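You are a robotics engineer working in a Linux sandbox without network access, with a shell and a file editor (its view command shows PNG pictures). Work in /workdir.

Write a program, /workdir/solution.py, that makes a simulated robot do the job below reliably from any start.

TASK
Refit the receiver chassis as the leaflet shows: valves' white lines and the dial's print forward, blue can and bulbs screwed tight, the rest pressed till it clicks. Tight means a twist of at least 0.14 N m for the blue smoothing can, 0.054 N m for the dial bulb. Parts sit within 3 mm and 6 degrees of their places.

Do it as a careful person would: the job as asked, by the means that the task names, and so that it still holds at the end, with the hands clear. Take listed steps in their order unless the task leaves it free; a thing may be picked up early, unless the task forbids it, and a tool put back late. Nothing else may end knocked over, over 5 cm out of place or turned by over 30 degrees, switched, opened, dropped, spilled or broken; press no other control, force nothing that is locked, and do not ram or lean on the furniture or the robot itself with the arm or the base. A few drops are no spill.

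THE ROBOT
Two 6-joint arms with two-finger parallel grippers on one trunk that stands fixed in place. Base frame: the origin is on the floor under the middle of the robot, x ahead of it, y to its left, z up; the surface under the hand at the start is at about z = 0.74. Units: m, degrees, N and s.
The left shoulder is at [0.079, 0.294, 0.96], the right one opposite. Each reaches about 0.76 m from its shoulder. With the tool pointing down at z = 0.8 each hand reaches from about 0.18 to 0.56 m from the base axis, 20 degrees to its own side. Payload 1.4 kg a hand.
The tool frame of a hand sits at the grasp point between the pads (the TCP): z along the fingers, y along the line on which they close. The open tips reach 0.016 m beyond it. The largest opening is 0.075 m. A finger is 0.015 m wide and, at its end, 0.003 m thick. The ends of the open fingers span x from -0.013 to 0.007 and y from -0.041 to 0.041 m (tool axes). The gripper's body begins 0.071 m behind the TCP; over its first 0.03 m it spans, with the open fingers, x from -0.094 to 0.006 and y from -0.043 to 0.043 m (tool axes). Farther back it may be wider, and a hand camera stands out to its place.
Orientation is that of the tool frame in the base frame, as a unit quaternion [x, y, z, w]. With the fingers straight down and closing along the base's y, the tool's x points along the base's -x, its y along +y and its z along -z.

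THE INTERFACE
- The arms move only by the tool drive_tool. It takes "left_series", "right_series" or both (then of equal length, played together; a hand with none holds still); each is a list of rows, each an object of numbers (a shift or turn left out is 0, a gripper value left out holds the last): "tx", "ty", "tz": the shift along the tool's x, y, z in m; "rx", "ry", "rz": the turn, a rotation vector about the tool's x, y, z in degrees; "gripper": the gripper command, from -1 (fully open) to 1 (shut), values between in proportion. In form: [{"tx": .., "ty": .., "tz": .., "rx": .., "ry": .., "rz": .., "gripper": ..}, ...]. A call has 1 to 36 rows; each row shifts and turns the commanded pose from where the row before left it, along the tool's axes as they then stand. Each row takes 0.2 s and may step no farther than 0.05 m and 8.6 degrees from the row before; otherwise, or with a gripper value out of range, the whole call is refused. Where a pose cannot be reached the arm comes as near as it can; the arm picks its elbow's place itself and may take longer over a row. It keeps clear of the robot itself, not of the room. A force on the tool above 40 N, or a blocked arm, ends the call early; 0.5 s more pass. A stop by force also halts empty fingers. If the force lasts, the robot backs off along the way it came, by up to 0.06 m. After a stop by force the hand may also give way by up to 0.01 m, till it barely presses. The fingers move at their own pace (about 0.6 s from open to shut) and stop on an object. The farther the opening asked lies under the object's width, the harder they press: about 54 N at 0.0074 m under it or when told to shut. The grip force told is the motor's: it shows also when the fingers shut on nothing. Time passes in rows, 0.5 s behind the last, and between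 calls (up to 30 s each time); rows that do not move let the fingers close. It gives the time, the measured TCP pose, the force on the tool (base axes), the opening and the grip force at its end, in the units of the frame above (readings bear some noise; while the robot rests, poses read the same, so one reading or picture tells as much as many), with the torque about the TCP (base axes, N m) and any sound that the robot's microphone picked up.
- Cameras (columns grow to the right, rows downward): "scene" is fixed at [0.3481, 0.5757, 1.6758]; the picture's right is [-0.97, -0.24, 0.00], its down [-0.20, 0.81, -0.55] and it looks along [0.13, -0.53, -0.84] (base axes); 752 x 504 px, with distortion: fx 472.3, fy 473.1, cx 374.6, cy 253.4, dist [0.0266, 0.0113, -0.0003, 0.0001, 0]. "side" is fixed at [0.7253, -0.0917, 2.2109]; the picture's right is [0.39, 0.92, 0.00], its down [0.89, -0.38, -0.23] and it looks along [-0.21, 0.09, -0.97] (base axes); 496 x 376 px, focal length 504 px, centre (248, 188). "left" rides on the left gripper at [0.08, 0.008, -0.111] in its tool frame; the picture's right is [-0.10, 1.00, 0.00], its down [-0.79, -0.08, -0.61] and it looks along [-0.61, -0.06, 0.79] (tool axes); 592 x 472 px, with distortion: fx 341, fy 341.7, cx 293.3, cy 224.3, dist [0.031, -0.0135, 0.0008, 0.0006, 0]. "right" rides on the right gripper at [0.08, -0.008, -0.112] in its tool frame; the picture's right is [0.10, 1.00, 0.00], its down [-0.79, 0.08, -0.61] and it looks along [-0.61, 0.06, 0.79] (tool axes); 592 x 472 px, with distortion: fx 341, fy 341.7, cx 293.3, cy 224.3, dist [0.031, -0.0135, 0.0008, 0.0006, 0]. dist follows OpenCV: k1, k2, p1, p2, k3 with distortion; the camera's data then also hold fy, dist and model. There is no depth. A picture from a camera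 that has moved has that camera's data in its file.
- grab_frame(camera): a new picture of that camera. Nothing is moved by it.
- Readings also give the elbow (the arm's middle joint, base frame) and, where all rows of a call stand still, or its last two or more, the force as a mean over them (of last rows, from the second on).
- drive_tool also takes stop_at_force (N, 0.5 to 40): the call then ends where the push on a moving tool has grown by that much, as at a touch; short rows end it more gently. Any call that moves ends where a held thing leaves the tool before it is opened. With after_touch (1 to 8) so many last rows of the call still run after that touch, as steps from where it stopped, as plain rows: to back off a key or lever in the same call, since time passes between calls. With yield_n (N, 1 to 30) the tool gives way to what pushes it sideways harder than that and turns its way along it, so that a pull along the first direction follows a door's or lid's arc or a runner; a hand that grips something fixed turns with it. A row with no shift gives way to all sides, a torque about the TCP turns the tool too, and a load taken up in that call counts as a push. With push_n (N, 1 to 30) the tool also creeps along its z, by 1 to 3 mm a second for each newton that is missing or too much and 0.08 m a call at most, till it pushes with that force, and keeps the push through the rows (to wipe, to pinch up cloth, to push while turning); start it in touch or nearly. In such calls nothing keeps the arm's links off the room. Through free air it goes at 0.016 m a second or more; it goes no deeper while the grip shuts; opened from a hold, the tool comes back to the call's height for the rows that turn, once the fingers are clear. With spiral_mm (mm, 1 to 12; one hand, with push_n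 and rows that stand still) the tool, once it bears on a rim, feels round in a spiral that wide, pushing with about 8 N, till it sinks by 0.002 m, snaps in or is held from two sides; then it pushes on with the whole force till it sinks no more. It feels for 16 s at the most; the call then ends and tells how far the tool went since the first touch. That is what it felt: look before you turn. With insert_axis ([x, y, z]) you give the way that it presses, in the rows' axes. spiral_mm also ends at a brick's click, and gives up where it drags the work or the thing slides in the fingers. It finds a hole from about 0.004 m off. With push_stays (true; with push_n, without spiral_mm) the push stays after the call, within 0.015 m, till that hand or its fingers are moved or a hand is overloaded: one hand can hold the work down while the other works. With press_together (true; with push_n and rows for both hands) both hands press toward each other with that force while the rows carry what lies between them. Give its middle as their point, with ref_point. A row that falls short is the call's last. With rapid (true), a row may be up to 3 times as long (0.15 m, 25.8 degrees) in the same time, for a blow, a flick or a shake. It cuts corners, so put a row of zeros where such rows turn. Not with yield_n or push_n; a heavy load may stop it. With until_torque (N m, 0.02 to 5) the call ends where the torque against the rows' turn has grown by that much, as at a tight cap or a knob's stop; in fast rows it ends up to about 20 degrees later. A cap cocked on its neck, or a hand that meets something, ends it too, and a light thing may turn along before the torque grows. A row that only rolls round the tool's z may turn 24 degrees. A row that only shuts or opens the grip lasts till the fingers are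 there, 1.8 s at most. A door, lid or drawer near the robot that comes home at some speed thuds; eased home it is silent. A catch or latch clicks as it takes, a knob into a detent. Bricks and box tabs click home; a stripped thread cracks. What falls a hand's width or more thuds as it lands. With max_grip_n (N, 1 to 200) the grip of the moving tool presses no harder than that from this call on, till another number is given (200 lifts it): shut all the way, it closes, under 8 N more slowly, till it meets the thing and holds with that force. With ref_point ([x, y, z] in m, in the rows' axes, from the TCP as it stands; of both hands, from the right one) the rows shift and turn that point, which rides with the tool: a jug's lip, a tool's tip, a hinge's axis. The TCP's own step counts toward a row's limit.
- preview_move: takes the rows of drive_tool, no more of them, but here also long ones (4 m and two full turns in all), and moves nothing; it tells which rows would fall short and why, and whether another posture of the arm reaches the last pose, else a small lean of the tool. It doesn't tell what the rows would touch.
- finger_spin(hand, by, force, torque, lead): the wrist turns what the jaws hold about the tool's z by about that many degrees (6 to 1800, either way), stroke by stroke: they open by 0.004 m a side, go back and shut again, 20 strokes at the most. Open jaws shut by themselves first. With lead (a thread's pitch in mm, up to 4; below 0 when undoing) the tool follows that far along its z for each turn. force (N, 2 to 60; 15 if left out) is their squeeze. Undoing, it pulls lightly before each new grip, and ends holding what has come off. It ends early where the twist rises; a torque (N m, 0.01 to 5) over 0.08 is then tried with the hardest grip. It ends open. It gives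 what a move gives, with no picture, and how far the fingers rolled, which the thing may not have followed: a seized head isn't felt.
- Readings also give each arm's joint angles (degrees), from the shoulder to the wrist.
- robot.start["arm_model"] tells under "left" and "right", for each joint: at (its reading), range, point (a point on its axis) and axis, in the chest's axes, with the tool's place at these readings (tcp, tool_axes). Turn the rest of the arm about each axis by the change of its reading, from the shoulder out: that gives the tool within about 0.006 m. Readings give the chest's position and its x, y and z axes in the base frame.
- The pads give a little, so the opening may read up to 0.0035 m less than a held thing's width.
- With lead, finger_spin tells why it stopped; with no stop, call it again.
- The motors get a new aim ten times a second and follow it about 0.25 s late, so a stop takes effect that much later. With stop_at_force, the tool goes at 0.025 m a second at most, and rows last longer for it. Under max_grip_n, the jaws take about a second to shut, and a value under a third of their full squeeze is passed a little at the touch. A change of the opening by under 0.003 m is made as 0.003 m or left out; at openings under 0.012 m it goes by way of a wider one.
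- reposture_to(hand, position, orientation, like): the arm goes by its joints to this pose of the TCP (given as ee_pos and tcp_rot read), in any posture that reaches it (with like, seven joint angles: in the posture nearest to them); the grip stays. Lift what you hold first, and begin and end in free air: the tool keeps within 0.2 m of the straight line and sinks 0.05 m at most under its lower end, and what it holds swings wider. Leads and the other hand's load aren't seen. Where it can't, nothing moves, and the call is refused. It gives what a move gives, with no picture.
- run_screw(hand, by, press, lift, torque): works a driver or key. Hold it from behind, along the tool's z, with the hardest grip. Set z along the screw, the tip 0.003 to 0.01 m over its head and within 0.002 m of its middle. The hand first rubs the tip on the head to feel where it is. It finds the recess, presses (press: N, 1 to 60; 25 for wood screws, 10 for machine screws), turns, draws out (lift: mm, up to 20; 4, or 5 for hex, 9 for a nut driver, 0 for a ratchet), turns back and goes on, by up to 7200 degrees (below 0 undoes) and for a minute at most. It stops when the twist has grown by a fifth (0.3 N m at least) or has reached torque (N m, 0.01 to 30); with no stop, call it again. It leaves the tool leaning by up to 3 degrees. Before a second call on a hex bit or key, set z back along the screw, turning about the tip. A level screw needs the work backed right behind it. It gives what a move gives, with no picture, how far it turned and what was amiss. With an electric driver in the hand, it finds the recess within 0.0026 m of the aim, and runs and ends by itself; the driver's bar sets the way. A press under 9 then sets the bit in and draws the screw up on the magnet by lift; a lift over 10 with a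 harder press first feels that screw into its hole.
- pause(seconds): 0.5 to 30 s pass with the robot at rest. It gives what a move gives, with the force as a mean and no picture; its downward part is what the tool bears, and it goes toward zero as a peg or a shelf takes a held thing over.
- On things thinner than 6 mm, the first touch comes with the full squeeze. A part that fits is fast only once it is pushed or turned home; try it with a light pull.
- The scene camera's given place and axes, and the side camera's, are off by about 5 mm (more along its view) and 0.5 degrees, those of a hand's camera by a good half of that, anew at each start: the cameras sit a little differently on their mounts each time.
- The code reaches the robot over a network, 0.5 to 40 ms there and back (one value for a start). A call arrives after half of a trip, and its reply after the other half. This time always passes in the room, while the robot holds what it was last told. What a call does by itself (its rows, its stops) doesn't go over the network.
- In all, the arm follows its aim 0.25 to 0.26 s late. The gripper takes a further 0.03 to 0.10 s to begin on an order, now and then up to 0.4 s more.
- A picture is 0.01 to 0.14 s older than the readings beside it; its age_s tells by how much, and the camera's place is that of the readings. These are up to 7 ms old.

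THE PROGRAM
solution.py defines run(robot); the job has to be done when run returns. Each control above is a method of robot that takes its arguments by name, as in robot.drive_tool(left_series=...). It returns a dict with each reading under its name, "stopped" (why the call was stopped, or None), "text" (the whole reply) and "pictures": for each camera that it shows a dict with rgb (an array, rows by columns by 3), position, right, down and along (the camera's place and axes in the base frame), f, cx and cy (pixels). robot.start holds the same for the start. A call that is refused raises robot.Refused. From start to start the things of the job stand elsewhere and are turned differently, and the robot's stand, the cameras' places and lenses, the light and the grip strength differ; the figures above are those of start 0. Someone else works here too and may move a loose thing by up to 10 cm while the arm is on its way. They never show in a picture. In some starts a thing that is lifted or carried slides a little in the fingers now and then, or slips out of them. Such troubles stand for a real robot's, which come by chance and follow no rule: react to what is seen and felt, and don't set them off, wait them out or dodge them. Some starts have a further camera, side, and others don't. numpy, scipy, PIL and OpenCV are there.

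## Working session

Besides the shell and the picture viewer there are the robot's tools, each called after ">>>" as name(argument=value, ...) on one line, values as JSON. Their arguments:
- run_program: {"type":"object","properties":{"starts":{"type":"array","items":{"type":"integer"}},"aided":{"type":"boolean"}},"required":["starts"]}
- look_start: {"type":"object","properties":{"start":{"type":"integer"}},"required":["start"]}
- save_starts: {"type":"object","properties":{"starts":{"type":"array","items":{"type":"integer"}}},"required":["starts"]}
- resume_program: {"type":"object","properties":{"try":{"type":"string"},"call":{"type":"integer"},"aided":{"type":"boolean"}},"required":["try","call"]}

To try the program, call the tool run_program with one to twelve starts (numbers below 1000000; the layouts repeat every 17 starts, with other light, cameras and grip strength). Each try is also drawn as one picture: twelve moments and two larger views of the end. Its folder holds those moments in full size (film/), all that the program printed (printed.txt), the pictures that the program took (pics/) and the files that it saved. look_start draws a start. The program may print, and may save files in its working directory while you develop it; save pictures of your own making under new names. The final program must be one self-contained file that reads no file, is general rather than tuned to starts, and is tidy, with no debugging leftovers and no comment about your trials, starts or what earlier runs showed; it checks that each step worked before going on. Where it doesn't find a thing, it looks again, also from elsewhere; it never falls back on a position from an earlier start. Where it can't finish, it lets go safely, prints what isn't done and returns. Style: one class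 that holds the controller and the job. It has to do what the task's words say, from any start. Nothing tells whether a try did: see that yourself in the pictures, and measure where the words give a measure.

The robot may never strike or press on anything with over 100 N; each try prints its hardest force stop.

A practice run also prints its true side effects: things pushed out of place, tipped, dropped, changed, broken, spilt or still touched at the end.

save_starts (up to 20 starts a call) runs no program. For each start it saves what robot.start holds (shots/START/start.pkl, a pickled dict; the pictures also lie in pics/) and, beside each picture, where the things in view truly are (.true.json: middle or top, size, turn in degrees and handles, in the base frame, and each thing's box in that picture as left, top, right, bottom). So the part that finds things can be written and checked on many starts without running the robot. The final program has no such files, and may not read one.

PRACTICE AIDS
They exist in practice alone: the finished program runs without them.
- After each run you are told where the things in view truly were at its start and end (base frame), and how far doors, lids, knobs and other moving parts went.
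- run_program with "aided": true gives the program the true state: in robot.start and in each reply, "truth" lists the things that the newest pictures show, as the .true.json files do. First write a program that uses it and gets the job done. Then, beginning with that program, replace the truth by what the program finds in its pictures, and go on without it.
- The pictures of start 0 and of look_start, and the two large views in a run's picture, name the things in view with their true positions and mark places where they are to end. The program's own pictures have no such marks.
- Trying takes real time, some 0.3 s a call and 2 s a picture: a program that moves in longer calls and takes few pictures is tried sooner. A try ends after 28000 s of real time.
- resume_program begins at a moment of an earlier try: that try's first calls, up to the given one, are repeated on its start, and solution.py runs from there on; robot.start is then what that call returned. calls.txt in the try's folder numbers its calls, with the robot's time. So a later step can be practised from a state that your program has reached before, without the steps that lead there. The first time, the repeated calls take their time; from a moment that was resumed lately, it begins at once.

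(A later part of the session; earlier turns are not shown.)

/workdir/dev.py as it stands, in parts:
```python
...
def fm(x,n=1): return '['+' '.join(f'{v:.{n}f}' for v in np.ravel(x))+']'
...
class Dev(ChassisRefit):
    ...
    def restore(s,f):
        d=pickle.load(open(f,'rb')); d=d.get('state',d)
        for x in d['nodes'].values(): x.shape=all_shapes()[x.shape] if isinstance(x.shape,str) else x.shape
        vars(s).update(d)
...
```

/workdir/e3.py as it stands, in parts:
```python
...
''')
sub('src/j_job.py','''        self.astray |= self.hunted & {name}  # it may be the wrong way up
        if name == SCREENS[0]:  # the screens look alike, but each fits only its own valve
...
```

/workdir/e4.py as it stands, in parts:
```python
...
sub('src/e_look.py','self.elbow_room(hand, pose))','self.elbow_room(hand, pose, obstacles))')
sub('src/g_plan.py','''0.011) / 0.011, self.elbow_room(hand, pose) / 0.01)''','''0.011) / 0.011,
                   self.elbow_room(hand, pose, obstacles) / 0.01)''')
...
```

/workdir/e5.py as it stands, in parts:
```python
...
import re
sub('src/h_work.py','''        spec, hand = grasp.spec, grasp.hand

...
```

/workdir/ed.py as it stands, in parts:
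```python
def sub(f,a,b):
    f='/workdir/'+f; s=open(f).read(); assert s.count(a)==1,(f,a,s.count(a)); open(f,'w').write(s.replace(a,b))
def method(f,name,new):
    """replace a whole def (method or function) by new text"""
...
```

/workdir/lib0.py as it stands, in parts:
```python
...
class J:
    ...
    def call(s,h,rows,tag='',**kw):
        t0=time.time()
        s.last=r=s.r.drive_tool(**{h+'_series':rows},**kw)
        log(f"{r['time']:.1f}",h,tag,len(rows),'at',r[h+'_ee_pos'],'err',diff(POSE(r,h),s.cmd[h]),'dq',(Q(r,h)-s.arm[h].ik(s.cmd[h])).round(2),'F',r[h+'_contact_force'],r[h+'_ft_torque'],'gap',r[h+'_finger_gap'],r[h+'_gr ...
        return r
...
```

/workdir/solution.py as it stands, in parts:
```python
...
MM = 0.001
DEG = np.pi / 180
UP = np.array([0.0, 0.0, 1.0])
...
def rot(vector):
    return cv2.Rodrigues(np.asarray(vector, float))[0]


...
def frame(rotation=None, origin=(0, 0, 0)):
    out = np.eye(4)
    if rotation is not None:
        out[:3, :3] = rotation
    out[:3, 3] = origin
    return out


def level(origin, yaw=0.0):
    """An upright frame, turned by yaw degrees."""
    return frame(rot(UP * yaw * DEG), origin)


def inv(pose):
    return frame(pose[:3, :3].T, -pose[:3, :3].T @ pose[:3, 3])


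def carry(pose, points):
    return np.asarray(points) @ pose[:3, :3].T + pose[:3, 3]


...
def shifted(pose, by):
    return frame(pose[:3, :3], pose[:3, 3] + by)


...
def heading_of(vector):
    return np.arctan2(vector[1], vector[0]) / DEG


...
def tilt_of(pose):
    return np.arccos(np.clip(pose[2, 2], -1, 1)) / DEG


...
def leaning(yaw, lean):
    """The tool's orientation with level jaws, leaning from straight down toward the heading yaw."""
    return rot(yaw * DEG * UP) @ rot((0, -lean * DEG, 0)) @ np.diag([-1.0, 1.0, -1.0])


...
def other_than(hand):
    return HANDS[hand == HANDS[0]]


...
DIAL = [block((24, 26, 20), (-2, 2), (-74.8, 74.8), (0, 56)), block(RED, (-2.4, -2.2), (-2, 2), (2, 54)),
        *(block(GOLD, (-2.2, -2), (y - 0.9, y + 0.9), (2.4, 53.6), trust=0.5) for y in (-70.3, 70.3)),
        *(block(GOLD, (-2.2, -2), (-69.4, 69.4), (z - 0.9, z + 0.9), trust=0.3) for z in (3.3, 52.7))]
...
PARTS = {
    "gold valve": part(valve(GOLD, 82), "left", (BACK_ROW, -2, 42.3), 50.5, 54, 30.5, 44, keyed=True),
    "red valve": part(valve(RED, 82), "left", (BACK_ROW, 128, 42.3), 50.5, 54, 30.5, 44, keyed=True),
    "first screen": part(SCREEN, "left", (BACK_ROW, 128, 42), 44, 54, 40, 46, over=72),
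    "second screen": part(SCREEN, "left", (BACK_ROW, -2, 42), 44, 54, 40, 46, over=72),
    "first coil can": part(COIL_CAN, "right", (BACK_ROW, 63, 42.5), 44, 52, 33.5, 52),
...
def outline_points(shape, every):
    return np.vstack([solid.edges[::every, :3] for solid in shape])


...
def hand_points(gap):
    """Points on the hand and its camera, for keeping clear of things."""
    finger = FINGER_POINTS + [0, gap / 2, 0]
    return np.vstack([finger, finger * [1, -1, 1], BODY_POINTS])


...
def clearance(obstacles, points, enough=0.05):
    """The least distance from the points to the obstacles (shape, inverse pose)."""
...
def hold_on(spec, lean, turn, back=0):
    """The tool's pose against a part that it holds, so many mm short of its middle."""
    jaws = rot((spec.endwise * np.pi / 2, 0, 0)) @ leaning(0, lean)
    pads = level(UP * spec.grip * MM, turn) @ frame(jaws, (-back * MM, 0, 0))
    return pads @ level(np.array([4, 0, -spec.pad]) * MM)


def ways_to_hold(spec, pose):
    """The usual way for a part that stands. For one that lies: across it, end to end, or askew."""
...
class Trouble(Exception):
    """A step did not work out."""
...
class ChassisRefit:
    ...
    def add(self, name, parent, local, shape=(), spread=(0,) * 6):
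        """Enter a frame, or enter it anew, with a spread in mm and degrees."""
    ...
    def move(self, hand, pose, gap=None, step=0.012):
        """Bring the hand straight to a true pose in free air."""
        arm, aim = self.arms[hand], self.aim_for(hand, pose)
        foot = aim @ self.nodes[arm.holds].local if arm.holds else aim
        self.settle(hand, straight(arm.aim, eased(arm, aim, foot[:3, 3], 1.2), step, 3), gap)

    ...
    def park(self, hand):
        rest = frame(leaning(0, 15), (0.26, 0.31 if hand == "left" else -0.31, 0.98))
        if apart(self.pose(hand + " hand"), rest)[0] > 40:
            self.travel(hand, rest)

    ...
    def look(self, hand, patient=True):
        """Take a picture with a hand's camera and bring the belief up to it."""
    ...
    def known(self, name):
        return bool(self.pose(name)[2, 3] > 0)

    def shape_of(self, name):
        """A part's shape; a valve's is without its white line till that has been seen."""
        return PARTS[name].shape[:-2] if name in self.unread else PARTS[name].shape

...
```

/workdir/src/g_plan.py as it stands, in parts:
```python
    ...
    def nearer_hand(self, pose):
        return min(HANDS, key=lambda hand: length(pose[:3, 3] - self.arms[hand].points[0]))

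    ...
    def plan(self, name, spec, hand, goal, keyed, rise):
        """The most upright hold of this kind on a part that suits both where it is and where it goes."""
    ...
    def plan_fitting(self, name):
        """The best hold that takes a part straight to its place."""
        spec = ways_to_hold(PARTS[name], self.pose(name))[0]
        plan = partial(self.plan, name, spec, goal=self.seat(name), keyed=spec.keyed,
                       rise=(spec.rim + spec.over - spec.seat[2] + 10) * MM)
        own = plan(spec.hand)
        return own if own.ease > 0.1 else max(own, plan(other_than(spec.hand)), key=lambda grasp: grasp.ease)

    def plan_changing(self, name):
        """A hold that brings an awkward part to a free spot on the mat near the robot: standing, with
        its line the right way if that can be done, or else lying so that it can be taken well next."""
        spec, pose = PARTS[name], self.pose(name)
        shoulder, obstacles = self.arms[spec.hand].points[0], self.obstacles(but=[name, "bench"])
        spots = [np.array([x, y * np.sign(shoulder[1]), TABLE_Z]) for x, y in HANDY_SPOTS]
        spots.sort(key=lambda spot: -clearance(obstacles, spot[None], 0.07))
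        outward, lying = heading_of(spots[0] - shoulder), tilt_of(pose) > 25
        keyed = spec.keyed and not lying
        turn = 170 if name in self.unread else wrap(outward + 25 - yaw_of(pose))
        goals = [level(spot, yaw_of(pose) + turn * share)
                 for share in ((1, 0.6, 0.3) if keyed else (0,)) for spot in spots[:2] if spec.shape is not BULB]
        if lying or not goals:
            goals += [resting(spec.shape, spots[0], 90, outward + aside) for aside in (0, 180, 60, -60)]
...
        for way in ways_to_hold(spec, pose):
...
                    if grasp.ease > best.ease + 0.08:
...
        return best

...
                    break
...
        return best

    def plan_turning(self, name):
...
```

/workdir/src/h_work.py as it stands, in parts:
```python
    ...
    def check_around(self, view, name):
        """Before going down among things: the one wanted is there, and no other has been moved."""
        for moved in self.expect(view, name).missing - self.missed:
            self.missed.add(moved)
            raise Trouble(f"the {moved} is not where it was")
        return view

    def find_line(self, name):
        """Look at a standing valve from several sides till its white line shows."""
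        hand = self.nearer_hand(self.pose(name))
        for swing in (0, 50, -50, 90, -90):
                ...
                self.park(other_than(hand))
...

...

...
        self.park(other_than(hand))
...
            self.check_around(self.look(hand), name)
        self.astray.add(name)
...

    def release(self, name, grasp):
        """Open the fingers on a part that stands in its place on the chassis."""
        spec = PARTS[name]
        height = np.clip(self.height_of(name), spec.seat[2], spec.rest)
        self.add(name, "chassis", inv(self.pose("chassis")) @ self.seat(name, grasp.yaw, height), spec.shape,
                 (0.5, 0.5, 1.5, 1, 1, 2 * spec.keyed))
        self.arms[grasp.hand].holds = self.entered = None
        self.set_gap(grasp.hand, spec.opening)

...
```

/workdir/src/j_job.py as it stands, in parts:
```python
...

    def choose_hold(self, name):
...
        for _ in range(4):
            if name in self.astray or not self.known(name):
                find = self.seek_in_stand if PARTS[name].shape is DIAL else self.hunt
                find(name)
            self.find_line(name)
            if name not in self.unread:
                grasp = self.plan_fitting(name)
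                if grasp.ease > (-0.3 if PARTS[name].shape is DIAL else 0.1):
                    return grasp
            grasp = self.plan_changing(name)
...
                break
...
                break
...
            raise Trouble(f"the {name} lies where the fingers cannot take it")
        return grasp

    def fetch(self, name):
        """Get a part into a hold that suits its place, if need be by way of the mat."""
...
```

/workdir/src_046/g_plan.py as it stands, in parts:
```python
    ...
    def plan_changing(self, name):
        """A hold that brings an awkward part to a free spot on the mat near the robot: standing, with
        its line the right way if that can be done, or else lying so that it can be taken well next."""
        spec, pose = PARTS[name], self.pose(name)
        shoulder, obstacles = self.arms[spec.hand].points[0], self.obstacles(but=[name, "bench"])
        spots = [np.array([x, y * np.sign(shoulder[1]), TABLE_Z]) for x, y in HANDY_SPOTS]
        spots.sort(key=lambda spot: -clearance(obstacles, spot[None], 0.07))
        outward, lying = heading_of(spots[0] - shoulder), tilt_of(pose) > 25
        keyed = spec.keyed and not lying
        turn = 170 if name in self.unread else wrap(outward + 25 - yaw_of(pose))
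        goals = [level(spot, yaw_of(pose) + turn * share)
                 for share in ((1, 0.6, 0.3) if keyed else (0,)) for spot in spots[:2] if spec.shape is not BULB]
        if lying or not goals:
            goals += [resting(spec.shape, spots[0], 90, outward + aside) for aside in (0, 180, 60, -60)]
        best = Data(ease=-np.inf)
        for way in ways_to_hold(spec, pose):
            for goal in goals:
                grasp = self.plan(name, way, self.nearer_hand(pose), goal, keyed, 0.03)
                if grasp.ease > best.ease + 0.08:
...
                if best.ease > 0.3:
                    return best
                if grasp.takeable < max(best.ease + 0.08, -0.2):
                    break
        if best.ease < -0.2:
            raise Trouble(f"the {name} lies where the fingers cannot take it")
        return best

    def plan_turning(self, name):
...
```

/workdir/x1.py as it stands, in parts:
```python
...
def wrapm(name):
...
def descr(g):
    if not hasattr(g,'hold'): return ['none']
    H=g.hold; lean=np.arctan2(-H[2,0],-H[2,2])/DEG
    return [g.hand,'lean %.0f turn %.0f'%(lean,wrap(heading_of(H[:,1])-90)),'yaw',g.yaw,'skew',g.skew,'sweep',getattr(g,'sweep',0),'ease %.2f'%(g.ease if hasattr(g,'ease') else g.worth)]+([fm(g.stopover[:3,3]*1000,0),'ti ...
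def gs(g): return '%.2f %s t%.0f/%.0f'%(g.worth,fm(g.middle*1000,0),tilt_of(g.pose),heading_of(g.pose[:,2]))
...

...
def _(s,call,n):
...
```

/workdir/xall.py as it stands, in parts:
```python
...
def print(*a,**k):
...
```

```bash
cd /workdir && cat > e6.py <<'E'
from ed import *
sub('src/g_plan.py','''        best = Data(ease=-np.inf)
        for way in ways_to_hold(spec, pose):
            for goal in goals:
                grasp = self.plan(name, way, self.nearer_hand(pose), goal, keyed, 0.03)
                if grasp.ease > best.ease + 0.08:
                    best, grasp.stopover = grasp, goal @ level((0, 0, 0), grasp.yaw)
                if best.ease > 0.3:
                    return best
                if grasp.takeable < max(best.ease + 0.08, -0.2):
                    break
        if best.ease < -0.2:
            raise Trouble(f"the {name} lies where the fingers cannot take it")
        return best
''','''        best, nearer = Data(ease=-np.inf), self.nearer_hand(pose)
        for way in ways_to_hold(spec, pose):
            takeable = {nearer: 1, other_than(nearer): 1}
            for goal, hand in itertools.product(goals, takeable):
                if best.ease < 0.3 and takeable[hand] > max(best.ease + 0.08, -0.2):
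                    grasp = self.plan(name, way, hand, goal, keyed, 0.03)
                    takeable[hand] = grasp.takeable
                    if grasp.ease > best.ease + 0.08:
                        best, grasp.stopover = grasp, goal @ level((0, 0, 0), grasp.yaw)
        return best

    def plan_shoving(self, name):
        """A stroke of the nearly shut fingers that shoves a part along or across itself to where it can be taken."""
        pose, middle = self.pose(name), self.middle(name)
        spec, hand, obstacles = ways_to_hold(PARTS[name], pose)[0], self.nearer_hand(pose), self.obstacles(but=[name])
        best = Data(ease=-np.inf, hand=hand, gap=spec.width * MM / 3)
        taking, shoving = (partial(self.ease, hand, rise=0.02, points=hand_points(gap), obstacles=obstacles,
                                   at_tips=0.0025) for gap in (spec.opening, best.gap))
        holds = [hold_on(spec, lean, turn) for lean in spec.leans[::3] for turn in (0, 180)]
        body = carry(pose, outline_points(spec.shape, 6))
        for heading in heading_of(pose[:, 2]) + np.add.outer((0, 90, 180, 270), (0, -12, 12)).ravel():
            along = rot(heading * DEG * UP)[:, 0]
            behind = middle + along * ((body - middle) @ along).min()
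            for far in np.arange(0.02, 0.13, 0.02):
                if clearance(obstacles, body + along * far + 0.003 * UP) < -0.003:
                    break
                then = max(taking(shifted(pose, along * far) @ hold) for hold in holds) - far
                for turn, lean in itertools.product((180, 0, 90, -90), (0, 20, 40, 60)):
                    if then > max(best.ease + 0.05, 0.1):
                        touch = frame(leaning(heading + turn, lean), behind) @ level((0, 0, -0.013))
                        way = [shifted(touch, along * by) for by in np.linspace(-(14 + lean / 2) * MM, far, 6)]
                        least = min(then, *map(shoving, way))
                        if least > best.ease + 0.05:
                            best.ease, best.start, best.end = least, way[0], way[-1]
        return best
''')
sub('src/h_work.py','''    def release(self''','''    def shove(self, name, stroke):
        """Put the fingers down behind a part and shove it slowly along."""
        hand = stroke.hand
        self.park(other_than(hand))
        for go, height in ((self.travel, 0.09), (self.move, 0.035), (self.move, 0)):
            go(hand, shifted(stroke.start, UP * height), stroke.gap)
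            self.check_around(self.look(hand), name)
        self.astray.add(name)
        self.move(hand, stroke.end, step=0.004)
        self.nodes[name].local = self.nodes[name].local @ inv(self.pose(name)) @ shifted(self.pose(name), stroke.shift)
        self.move(hand, shifted(stroke.end, UP * 0.09))

    def release(self''')
sub('src/g_plan.py','best.ease, best.start, best.end = least, way[0], way[-1]','best.ease, best.start, best.end, best.shift = least, way[0], way[-1], along * far')
sub('src/h_work.py','''        self.nodes[name].local = self.nodes[name].local @ inv(self.pose(name)) @ shifted(self.pose(name), stroke.shift)
''','''        self.add(name, None, shifted(self.pose(name), stroke.shift), self.shape_of(name))
''')
method('src/j_job.py','choose_hold','''
    def choose_hold(self, name):
        """Find a part, make room for the fingers if need be, and choose how to take it."""
        for _ in range(4):
            if name in self.astray or not self.known(name):
                find = self.seek_in_stand if PARTS[name].shape is DIAL else self.hunt
                find(name)
            self.find_line(name)
            if name not in self.unread:
                grasp = self.plan_fitting(name)
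                if grasp.ease > (-0.3 if PARTS[name].shape is DIAL else 0.1):
                    return grasp
            grasp = self.plan_changing(name)
            if grasp.ease > 0.15 or self.nodes[name].parent:
                break
            stroke = self.plan_shoving(name)
            if stroke.ease < max(grasp.ease + 0.1, -0.3):
                break
            self.shove(name, stroke)
        if grasp.ease < -0.2 or name in self.astray:
            raise Trouble(f"the {name} lies where the fingers cannot take it")
        return grasp
''')
open('x1.py','a').write('''
def sdescr(k): return 'ease %.2f'%k.ease+(' %s by %s from %s yaw %.0f lean %.0f'%(k.hand[0],fm(k.shift[:2]*1000,0),fm(k.start[:3,3]*1000,0),heading_of(k.start[:,1])-90,180-tilt_of(k.start)) if k.ease>-9 else '')
@wrapm('plan_shoving')
def _(s,call,n):
    k=call(); log('PLAN shove',sdescr(k)); return k
''')
sub('x1.py',"'ease %.2f'%getattr(g,'ease',g.worth)","'ease %.2f'%(g.ease if hasattr(g,'ease') else g.worth)")
E
python e6.py && ./build.sh && cp final_046.py solution.py && cat > t52.py <<'E'
from t5 import *
import glob
log=lambda *a:0
for run,ck,n in (('047_start218',41,'gold valve'),('045_start72',251,'second screen'),('043_start67',454,'voltage plug'),('036_start37',155,None),('047_start220',221,'gold valve')):
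    ck=min((int(p.split('ck')[1][:-4]) for p in glob.glob(f'runs/{run}/my/ck*.pkl')),key=lambda k:abs(k-ck))
    s=Dev.__new__(Dev); s.restore(f'runs/{run}/my/ck{ck}.pkl' if '220' not in run else f'runs/{run}/my/p216.pkl'); n=n or 'second coil can'
    t=time.time(); g=s.plan_changing(n); print(run,ck,fm(s.middle(n)*1000,0),*descr(g),'%.0fs'%(time.time()-t))
    t=time.time(); print('   ',sdescr(s.plan_shoving(n)),'%.0fs'%(time.time()-t))
E
python t52.py
```

```text
047_start218 41 [528 189 755] right lean -70 turn -90 yaw 195.0 skew -15 sweep 0 ease -0.52 [320 50 740] tilt 0 to 0 60s
    ease -0.35 l by [-60 6] from [594 182 764] yaw -6 lean 40 2s
045_start72 251 [755 296 759] left lean -20 turn -165 yaw 217.5 skew 0 sweep 0 ease -0.11 [320 50 740] tilt 0 to 0 17s
    ease -2.00 l by [-74 -31] from [800 315 772] yaw 23 lean 0 1s
043_start67 454 [645 -351 751] right lean 120 turn -45 yaw 45.0 skew 0 sweep 0 ease -0.06 [311 -59 751] tilt 90 to 44 15s
    ease 0.02 r by [-40 3] from [683 -354 760] yaw -4 lean 40 3s
036_start37 155 [726 -446 757] right lean 110 turn -68 yaw 67.5 skew 0 sweep 0 ease -0.13 [296 -73 757] tilt 90 to 44 15s
    ease -2.00 r by [-80 89] from [750 -473 770] yaw -48 lean 0 0s
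047_start220 221 [322 47 755] right lean -50 turn -180 yaw 45.0 skew 0 sweep 0 ease 0.90 [320 50 740] tilt 0 to 0 2s
    ease 0.98 l by [14 -14] from [283 86 768] yaw -44 lean 0 1s
```

```bash
cd /workdir && ls && md5sum solution.py final_046.py && wc -l src/* && cat build.sh && cat t52.py
```

```text
__pycache__
arg.txt
ba0.py
ba1.py
build.sh
camposes.pkl
cl.py
core.py
dev.py
e1.py
e2.py
e3.py
e4.py
e5.py
e6.py
ed.py
ev.sh
ev2.sh
ev3.sh
final_046.py
fr.npy
lg.sh
lib0.py
log.txt
mo.py
mont.py
my
off0.py
params.pkl
pics
pmodel.py
r22.sh
runs
sec.sh
shots
solution.py
src
src_021
src_025
src_030
src_034
src_039
src_042
src_043
src_046
st.py
start0
t1.py
t10.py
t11.py
t12.py
t13.py
t14.py
t15.py
t16.py
t17.py
t18.py
t19.py
t2.py
t20.py
t21.py
t22.py
t23.py
t24.py
t25.py
t26.py
t27.py
t28.py
t29.py
t3.py
t30.py
t31.py
t32.py
t33.py
t4.py
t40.py
t41.py
t42.py
t43.py
t44.py
t45.py
t46.py
t47.py
t48.py
t49.py
t5.py
t50.py
t51.py
t52.py
t6.py
t7.py
t8.py
t9.py
tab.py
tq.py
tq2.py
tr.py
v
x1.py
x2.py
x3.py
xall.py
xcan.py
xdrop.py
xfull.py
xw.py
zo.py
zoom.py
fd4a5e8fdf7ebb44359999c1d9d083c9  solution.py
fd4a5e8fdf7ebb44359999c1d9d083c9  final_046.py
   549 src/a_geom.py
   274 src/b_models.py
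    45 src/c0_head.py
   151 src/c_track.py
   135 src/d_move.py
   100 src/e_look.py
   209 src/f_find.py
   130 src/g_plan.py
   238 src/h_work.py
   115 src/j_job.py
     4 src/zz_run.txt
  1950 total
#!/bin/bash
# build.sh [extra files appended]
cd /workdir; cat src/a_geom.py src/b_models.py src/c0_head.py src/c_track.py src/d_move.py $(ls src/[e-z]_*.py 2>/dev/null) > core.py; cat core.py "$@" > solution.py; python -m py_compile solution.py
from t5 import *
import glob
log=lambda *a:0
for run,ck,n in (('047_start218',41,'gold valve'),('045_start72',251,'second screen'),('043_start67',454,'voltage plug'),('036_start37',155,None),('047_start220',221,'gold valve')):
    ck=min((int(p.split('ck')[1][:-4]) for p in glob.glob(f'runs/{run}/my/ck*.pkl')),key=lambda k:abs(k-ck))
    s=Dev.__new__(Dev); s.restore(f'runs/{run}/my/ck{ck}.pkl' if '220' not in run else f'runs/{run}/my/p216.pkl'); n=n or 'second coil can'
    t=time.time(); g=s.plan_changing(n); print(run,ck,fm(s.middle(n)*1000,0),*descr(g),'%.0fs'%(time.time()-t))
    t=time.time(); print('   ',sdescr(s.plan_shoving(n)),'%.0fs'%(time.time()-t))
```

```bash
cd /workdir && cat src/g_plan.py
```

```text
    # ------------------------------------------------------------ choosing a grasp

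    def seat(self, name, yaw=0.0, height=None):
        """Where a part belongs, or that place at another height over the chassis' foot (mm)."""
        x, y, z = self.seats[name]
        return self.pose("chassis") @ level(np.array([x, y, z if height is None else height]) * MM, yaw)

    def nearer_hand(self, pose):
        return min(HANDS, key=lambda hand: length(pose[:3, 3] - self.arms[hand].points[0]))

    def ease(self, hand, pose, rise, points, obstacles, at_tips=0.006):
        """How well the hand can work from this pose up: 1 with reach and room to spare, below 0 not."""
        arm = self.arms[hand]
        aside = abs(wrap(heading_of(pose[:, 1]) - 90 - heading_of(pose[:3, 3] - arm.points[0])))
        if solve_arm(arm, pose)[1] < -10:
            return -2.0
        aim = self.aim_for(hand, pose) @ inv(nudge(arm.droop))
        reach = min(solve_arm(arm, shifted(aim, UP * up))[1] for up in (0, rise)) / 10
        if reach < -0.5:
            return reach
        tips = length(points * [1, 0, 1]) < 0.025
        room = min(clearance(obstacles, carry(pose, points[tips]), at_tips) / at_tips,
                   clearance(obstacles, carry(pose, points[~tips]), 0.011) / 0.011,
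                   self.elbow_room(hand, pose, obstacles) / 0.01)
        return min(reach, room) + 0.1 * min(max(reach, room), 1) - 0.1 - aside / 900

    def plan(self, name, spec, hand, goal, keyed, rise):
        """The most upright hold of this kind on a part that suits both where it is and where it goes."""
        source, turns, points = self.pose(name), np.array(spec.turns), hand_points(spec.opening)
        ease = partial(self.ease, hand, points=points, obstacles=self.obstacles(but=[name]),
                       at_tips=0.0025 if tilt_of(source) > 25 else 0.006)
        best, takeable = Data(worth=-np.inf, ease=-np.inf), -np.inf
        for lean, skew, back in itertools.product(spec.leans, spec.skews, spec.backs):
            cost = abs(lean) / 150 + abs(skew) / 70 + back / 200
            if best.worth > 1 - cost:
                continue
            holds = np.array([hold_on(spec, lean, turn, back) for turn in turns])
            tools = swivelled(source, spec, skew) @ holds
            taking = np.array([ease(tool, 0.04) for tool in tools])
            if skew and tilt_of(source) > 25:
                for k in np.flatnonzero(taking > -0.5):
                    taking[k] -= 2 * (clearance([(spec.shape, inv(source))], carry(tools[k], points)) < 0.002)
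            takeable = max(takeable, taking.max())
            if taking.max() - cost < best.worth:
                continue
            putting = np.array([ease(goal @ hold, rise) for hold in holds])
            hidden = np.maximum(np.abs(turns) - 45, 0) / 150 * ("valve" in name)  # its line should face the camera
            take, put = taking.argmax(), putting.argmax()
            if keyed:
                take = put = (np.minimum(taking, putting) - hidden).argmax()
            least = min(taking[take], putting[put])
            if least - cost - keyed * hidden[take] > best.worth:
                best = Data(worth=least - cost - keyed * hidden[take], ease=least, hand=hand, hold=holds[take],
                            yaw=turns[put] - turns[take], skew=skew, spec=spec, stopover=None)
        best.takeable = takeable
        return best

    def plan_fitting(self, name):
        """The best hold that takes a part straight to its place."""
        spec = ways_to_hold(PARTS[name], self.pose(name))[0]
        plan = partial(self.plan, name, spec, goal=self.seat(name), keyed=spec.keyed,
                       rise=(spec.rim + spec.over - spec.seat[2] + 10) * MM)
        own = plan(spec.hand)
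        return own if own.ease > 0.1 else max(own, plan(other_than(spec.hand)), key=lambda grasp: grasp.ease)

    def plan_changing(self, name):
        """A hold that brings an awkward part to a free spot on the mat near the robot: standing, with
        its line the right way if that can be done, or else lying so that it can be taken well next."""
        spec, pose = PARTS[name], self.pose(name)
        shoulder, obstacles = self.arms[spec.hand].points[0], self.obstacles(but=[name, "bench"])
        spots = [np.array([x, y * np.sign(shoulder[1]), TABLE_Z]) for x, y in HANDY_SPOTS]
        spots.sort(key=lambda spot: -clearance(obstacles, spot[None], 0.07))
        outward, lying = heading_of(spots[0] - shoulder), tilt_of(pose) > 25
        keyed = spec.keyed and not lying
        turn = 170 if name in self.unread else wrap(outward + 25 - yaw_of(pose))
        goals = [level(spot, yaw_of(pose) + turn * share)
                 for share in ((1, 0.6, 0.3) if keyed else (0,)) for spot in spots[:2] if spec.shape is not BULB]
        if lying or not goals:
            goals += [resting(spec.shape, spots[0], 90, outward + aside) for aside in (0, 180, 60, -60)]
        best, nearer = Data(ease=-np.inf), self.nearer_hand(pose)
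        for way in ways_to_hold(spec, pose):
            takeable = {nearer: 1, other_than(nearer): 1}
            for goal, hand in itertools.product(goals, takeable):
                if best.ease < 0.3 and takeable[hand] > max(best.ease + 0.08, -0.2):
                    grasp = self.plan(name, way, hand, goal, keyed, 0.03)
                    takeable[hand] = grasp.takeable
                    if grasp.ease > best.ease + 0.08:
                        best, grasp.stopover = grasp, goal @ level((0, 0, 0), grasp.yaw)
        return best

    def plan_shoving(self, name):
        """A stroke of the nearly shut fingers that shoves a part along or across itself to where it can be taken."""
        pose, middle = self.pose(name), self.middle(name)
        spec, hand, obstacles = ways_to_hold(PARTS[name], pose)[0], self.nearer_hand(pose), self.obstacles(but=[name])
        best = Data(ease=-np.inf, hand=hand, gap=spec.width * MM / 3)
        taking, shoving = (partial(self.ease, hand, rise=0.02, points=hand_points(gap), obstacles=obstacles,
                                   at_tips=0.0025) for gap in (spec.opening, best.gap))
        holds = [hold_on(spec, lean, turn) for lean in spec.leans[::3] for turn in (0, 180)]
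        body = carry(pose, outline_points(spec.shape, 6))
        for heading in heading_of(pose[:, 2]) + np.add.outer((0, 90, 180, 270), (0, -12, 12)).ravel():
            along = rot(heading * DEG * UP)[:, 0]
            behind = middle + along * ((body - middle) @ along).min()
            for far in np.arange(0.02, 0.13, 0.02):
                if clearance(obstacles, body + along * far + 0.003 * UP) < -0.003:
                    break
                then = max(taking(shifted(pose, along * far) @ hold) for hold in holds) - far
                for turn, lean in itertools.product((180, 0, 90, -90), (0, 20, 40, 60)):
                    if then > max(best.ease + 0.05, 0.1):
                        touch = frame(leaning(heading + turn, lean), behind) @ level((0, 0, -0.013))
                        way = [shifted(touch, along * by) for by in np.linspace(-(14 + lean / 2) * MM, far, 6)]
                        least = min(then, *map(shoving, way))
                        if least > best.ease + 0.05:
                            best.ease, best.start, best.end, best.shift = least, way[0], way[-1], along * far
        return best

    def plan_turning(self, name):
        """The hold on a screwed part from which the nearer hand can turn it well and far clockwise."""
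        spec, place = PARTS[name], self.seat(name)
        hand = self.nearer_hand(place)
        ease = partial(self.ease, hand, points=hand_points(spec.opening), obstacles=self.obstacles(but=[name]))
        best = Data(worth=-np.inf)
        for lean in range(0, 55, 5):
            worth = [ease(place @ hold_on(spec, lean, turn), 0.01) for turn in spec.turns]
            for steps in range(4, 25):
                span = np.min([np.roll(worth, k) for k in range(steps + 1)], 0) - 2.5 / steps - lean / 150
                if span.max() > best.worth:
                    best = Data(worth=span.max(), hand=hand, hold=hold_on(spec, lean, spec.turns[span.argmax()]), yaw=0,
                                skew=0, spec=spec, sweep=7.5 * steps)
        return best
```

```bash
cd /workdir && cat src/h_work.py
```

```text
    # ------------------------------------------------------------ taking a part

    def expect(self, view, name):
        """Insist that a thing shows where the picture should show it, or else what it stands in."""
        parent = self.nodes[name].parent
        faint = not parent and name in self.missed & self.hunted  # missed, yet found again: it may lie in shadow
        if view.seen.get(name, view.seen.get(parent, 1)) < 0.2 and not faint:
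            self.missed.add(parent or name)
            if name in PARTS and name not in FIXTURES and view.seen.get(parent, 0 if parent else 1) > 0.4:
                self.astray.add(name)
            raise Trouble(f"the {name} is not where it was")
        return view

    def check_around(self, view, name):
        """Before going down among things: the one wanted is there, and no other has been moved."""
        for moved in self.expect(view, name).missing - self.missed:
            self.missed.add(moved)
            raise Trouble(f"the {moved} is not where it was")
        return view

    def find_line(self, name):
        """Look at a standing valve from several sides till its white line shows."""
        hand = self.nearer_hand(self.pose(name))
        for swing in (0, 50, -50, 90, -90):
            if name in self.unread and tilt_of(self.pose(name)) < 25:
                self.park(other_than(hand))
                self.read_line(self.expect(self.face(hand, self.middle(name), swing), name), name)

    def approach(self, name, grasp):
        """Bring the open fingers down around a part."""
        spec, hand, arm = grasp.spec, grasp.hand, self.arms[grasp.hand]

        def tool():
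            return swivelled(self.pose(name), spec, grasp.skew) @ grasp.hold

        self.park(other_than(hand))
        self.travel(hand, shifted(tool(), UP * max(0.045, TABLE_Z + 0.11 - tool()[2, 3])), spec.opening)
        self.check_around(self.look(hand), name)
        for allowed in (1.2, 1.6, 2, 3, 4):
            self.move(hand, tool())
            self.expect(self.look(hand), name)
            if apart(self.pose(hand + " hand"), tool())[0] < allowed * (2 - spec.pad / 10):
                return
            if apart(arm.read, arm.aim)[0] > 20:  # something is in the way
                break
        raise Trouble(f"the fingers do not get to the {name}")

    def grip(self, name, hand, force=200):
        spec = PARTS[name]
        self.set_gap(hand, 0, force)
        self.add(name, hand + " hand", inv(self.pose(hand + " hand")) @ self.pose(name), self.shape_of(name))
        local = self.nodes[name].local
        local[1, 3] -= carry(local, UP * self.pivot(name)[2, 3])[1]
        self.loosen(name, (1, 0.7, 1, 1.5, 1.5, 2.5 * spec.keyed), self.pivot(name))
        self.arms[hand].holds = name
        self.check_grip(hand)

    def check_grip(self, hand):
        arm = self.arms[hand]
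        if arm.holds and arm.gap < 0.55 * PARTS[arm.holds].width * MM:
            name, arm.holds = arm.holds, None
            self.add(name, None, self.pose(name), PARTS[name].shape)
            self.astray.add(name)
            raise Trouble(f"the {name} is not in the fingers")

    def pick(self, name, grasp):
        """Take a part up from where it stands."""
        hand, rack = grasp.hand, self.nodes[name].parent
        self.approach(name, grasp)
        self.grasp, grasp.rack, grasp.origin = grasp, rack, self.nodes[name].local
        if rack in RACKS:  # skew jaws turn the rack a little as they shut
            self.nodes[rack].local = self.nodes[rack].local @ level((0, 0, 0), grasp.skew)
        elif grasp.skew:
            self.nodes[name].local = swivelled(grasp.origin, grasp.spec, grasp.skew)
        self.grip(name, hand)
        if rack in RACKS:
            self.loosen(rack, np.array([1.5, 1.5, 0, 0, 0, 1]) * (1 + abs(grasp.skew) / 6))
        rise = 0.028 + PARTS[name].over * MM * (self.height_of(name) > DECK - 10)
        self.move(hand, shifted(self.pose(hand + " hand"), UP * rise), step=0.005)
        view = self.look(hand)
        if "valve" in name and name not in self.unread:
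            self.read_line(view, name)

    def set_down(self, name, hand, parent, local):
        """Put the held part down gently, in a rack or on the mat, and draw back."""
        arm = self.arms[hand]
        for go, height in ((self.travel, 0.04), (self.move, 0.012), (self.move, 0.004)):
            go(hand, self.carrying(name, shifted(self.pose(parent) @ local, UP * height)))
            self.look(hand)
        fall = self.middle(name)[2] - carry(self.pose(parent) @ local, middle_of(PARTS[name].shape))[2]
        self.drive(hand, shaken(arm, straight(arm.aim, shifted(arm.aim, -UP * (fall + 0.004)), 0.002)))
        self.add(name, parent, local, self.shape_of(name), (3, 3, 1, 1, 1, 2))
        arm.holds = None
        self.set_gap(hand, self.grasp.spec.opening)
        self.move(hand, shifted(self.pose(hand + " hand"), UP * 0.05))
        if self.look(hand).seen.get(name, 1) < 0.2 or tilt_of(local) > 25:  # it may have toppled or rolled
            self.astray.add(name)

    def shove(self, name, stroke):
        """Put the fingers down behind a part and shove it slowly along."""
        hand = stroke.hand
        self.park(other_than(hand))
        for go, height in ((self.travel, 0.09), (self.move, 0.035), (self.move, 0)):
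            go(hand, shifted(stroke.start, UP * height), stroke.gap)
            self.check_around(self.look(hand), name)
        self.astray.add(name)
        self.move(hand, stroke.end, step=0.004)
        self.add(name, None, shifted(self.pose(name), stroke.shift), self.shape_of(name))
        self.move(hand, shifted(stroke.end, UP * 0.09))

    def release(self, name, grasp):
        """Open the fingers on a part that stands in its place on the chassis."""
        spec = PARTS[name]
        height = np.clip(self.height_of(name), spec.seat[2], spec.rest)
        self.add(name, "chassis", inv(self.pose("chassis")) @ self.seat(name, grasp.yaw, height), spec.shape,
                 (0.5, 0.5, 1.5, 1, 1, 2 * spec.keyed))
        self.arms[grasp.hand].holds = self.entered = None
        self.set_gap(grasp.hand, spec.opening)

    def leave(self, name, grasp):
        """Let go of a part in its place, draw back and see that it stands there."""
        self.release(name, grasp)
        self.loosen("chassis", (0.3, 0.3, 0, 0, 0, 0.1))
        self.move(grasp.hand, shifted(self.pose(grasp.hand + " hand"), UP * 0.03))
        self.expect(self.look(grasp.hand), name)

    # ------------------------------------------------------------ fitting a part

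    def carrying(self, name, pose):
        """The hand's pose that puts the held part at this pose."""
        return pose @ inv(self.nodes[name].local)

    def off_seat(self, name):
        """Where a part's foot is against its place, in mm along the chassis' axes."""
        return carry(inv(self.seat(name)), self.pose(name)[:3, 3]) / MM

    def height_of(self, name):
        return PARTS[name].seat[2] + self.off_seat(name)[2]

    def second_look(self, name, grasp):
        """Let the other hand's camera tell what the holding hand's own cannot: how far off the part is."""
        other = other_than(grasp.hand)
        self.loosen(name, (1.5, 0, 1.5, 0, 2.5, 0), self.pivot(name))
        view = self.face(other, carry(self.pose(name), UP * 0.01), 15 if other == "left" else -15)
        self.check_around(view, "chassis")
        self.park(other)

    def line_up(self, name, grasp, height, aside=(0, 0), slack=1, nod=0):
        """Bring the held part's foot over its place at this height, nodding by so many degrees about the jaws' line."""
        for allowed in (0.7, 0.9, 1.2, 1.5, 2):
            goal = self.seat(name, 0, height) @ level(np.r_[aside, 0] * MM, grasp.yaw)
            self.move(grasp.hand, self.carrying(name, goal @ frame(rot(self.pivot(name)[:3, 1] * nod * DEG))))
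            self.expect(self.look(grasp.hand), "chassis")
            if length(self.off_seat(name)[:2] - aside) < allowed * slack:
                break

    def pushes(self, name, hand, base, forces, ahead=0):
        """The aims that make the hand, standing at the motor pose base, push its part
        straight down, along a line so many mm ahead of the part's axis."""
        point = carry(base @ self.nodes[name].local @ self.pivot(name), (ahead * MM, 0, 0))
        return [loaded(self.arms[hand], base, -UP * force, point) for force in forces]

    def enter(self, name, grasp):
        """Carry the held part over and set it into its opening with a light push."""
        spec, hand = PARTS[name], grasp.hand
        arm, node, aside = self.arms[hand], self.nodes[name], np.zeros(2)
        self.travel(hand, self.carrying(name, self.seat(name, grasp.yaw, spec.rim + spec.over + 22)))
        view = self.check_around(self.look(hand), "chassis")
        if "chassis" not in view.seen or spec.shape is DIAL or apart(node.local, inv(grasp.hold))[0] > 5:
            self.second_look(name, grasp)
        if spec.over:
            self.line_up(name, grasp, spec.rim + spec.over - 8, slack=3)
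        self.sounds = ""
        unsure = 120 / spec.grip * (name in self.hunted)  # degrees: a short part's tilt is hard to see after a fall
        for attempt, nod in enumerate(unsure * np.array([0, 0, 1, -1, 2, -2])):
            self.line_up(name, grasp, spec.rim + 5, aside, 3 if spec.over else 1, nod)
            base = shifted(arm.aim, -UP * (self.height_of(name) - max(spec.rest, spec.rim - 9)) * MM)
            jiggle = shaken(arm, self.pushes(name, hand, base, (0.5, 1, 2)))
            self.drive(hand, straight(arm.aim, base, 0.002) + [base] + jiggle)
            held, self.entered = node.local, name
            self.loosen(name, (0.5, 0, 1, 0, 2.5, 0), self.pivot(name))
            self.expect(self.look(hand), "chassis")
            sunk = spec.rim - self.height_of(name) > np.clip(0.4 * (spec.rim - spec.rest), 1.4, 3)
            if "snap" in self.sounds or (sunk and length(self.off_seat(name)[:2]) < 6):
                node.local = held
                return
            aside, self.entered = np.clip(aside - 0.6 * self.off_seat(name)[:2], -3, 3), None
            if attempt % 2:
                self.move(hand, self.carrying(name, self.seat(name, grasp.yaw, spec.rim + 15)))
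                self.second_look(name, grasp)
        raise Trouble(f"the {name} does not go into its place")

    def press(self, name, grasp, peaks):
        """Push the held part straight down, in ever firmer strokes; True once it is home."""
        spec, hand, heights = PARTS[name], grasp.hand, [np.inf]
        base = self.aim_for(hand, self.carrying(name, self.seat(name, grasp.yaw)))
        push = partial(self.pushes, name, hand, eased(self.arms[hand], base, (base @ self.nodes[name].local)[:3, 3], 1))
        for peak in peaks:
            rocking = np.array([0, -1, -1, 0, 1, 1, 0]) * (peak - 18) / 2.5 if peak > 25 else np.zeros(3)
            self.drive(hand, push(np.arange(3, peak, 3)) + [push([peak], ahead)[0] for ahead in rocking]
                       + push(np.r_[np.arange(peak, 0, -3.5), 0.5]))
            if "snap" in self.sounds:
                return True
            if not spec.clicks:
                self.expect(self.look(hand), "chassis")
                heights.append(self.off_seat(name)[2])
                if heights[-2] - 0.8 < heights[-1] < 3:  # it is down, and a firmer push sinks it no more
                    return True
        return False

    def screw(self, name):
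        """Turn a part in, stroke by stroke, till the twist has grown by well over what counts as tight."""
        spec, grasp = PARTS[name], self.plan_turning(name)
        hand, twists = grasp.hand, [0.05]
        self.nodes[name].local[:3, :3] = np.eye(3)
        self.approach(name, grasp)
        for turned in np.arange(0, 1800, grasp.sweep):
            self.grasp, self.entered = grasp, name
            self.grip(name, hand, SCREW_GRIP)
            height = np.clip(self.height_of(name), spec.seat[2], spec.rest)
            down = height < spec.seat[2] + 2 or turned > 900
            yaws = np.linspace(0, -grasp.sweep, int(grasp.sweep / 6) + 2)
            way = [self.aim_for(hand, self.carrying(name, self.seat(name, yaw, height))) for yaw in yaws]
            way = [self.pushes(name, hand, aim, [2])[0] for aim in way]
            for piece in np.array_split(way, len(way) // 6 if down else 1):
                self.drive(hand, [*piece, piece[-1], piece[-1]])
                twists.append(self.reply[hand + "_ft_torque"][2])
                if down and is_tight(twists, spec.twist):
                    return grasp
            self.release(name, grasp)
            way = [self.aim_for(hand, self.seat(name, yaw, height - 0.6) @ grasp.hold) for yaw in yaws[::-1]]
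            self.settle(hand, way[-1:], before=way[:-1])
            self.expect(self.look(hand), name)
            if apart(self.pose(hand + " hand"), self.pose(name) @ grasp.hold)[0] > 2:
                self.move(hand, self.pose(name) @ grasp.hold)
        self.threaded.discard(name)
        raise Trouble(f"the {name} does not get tight")
```

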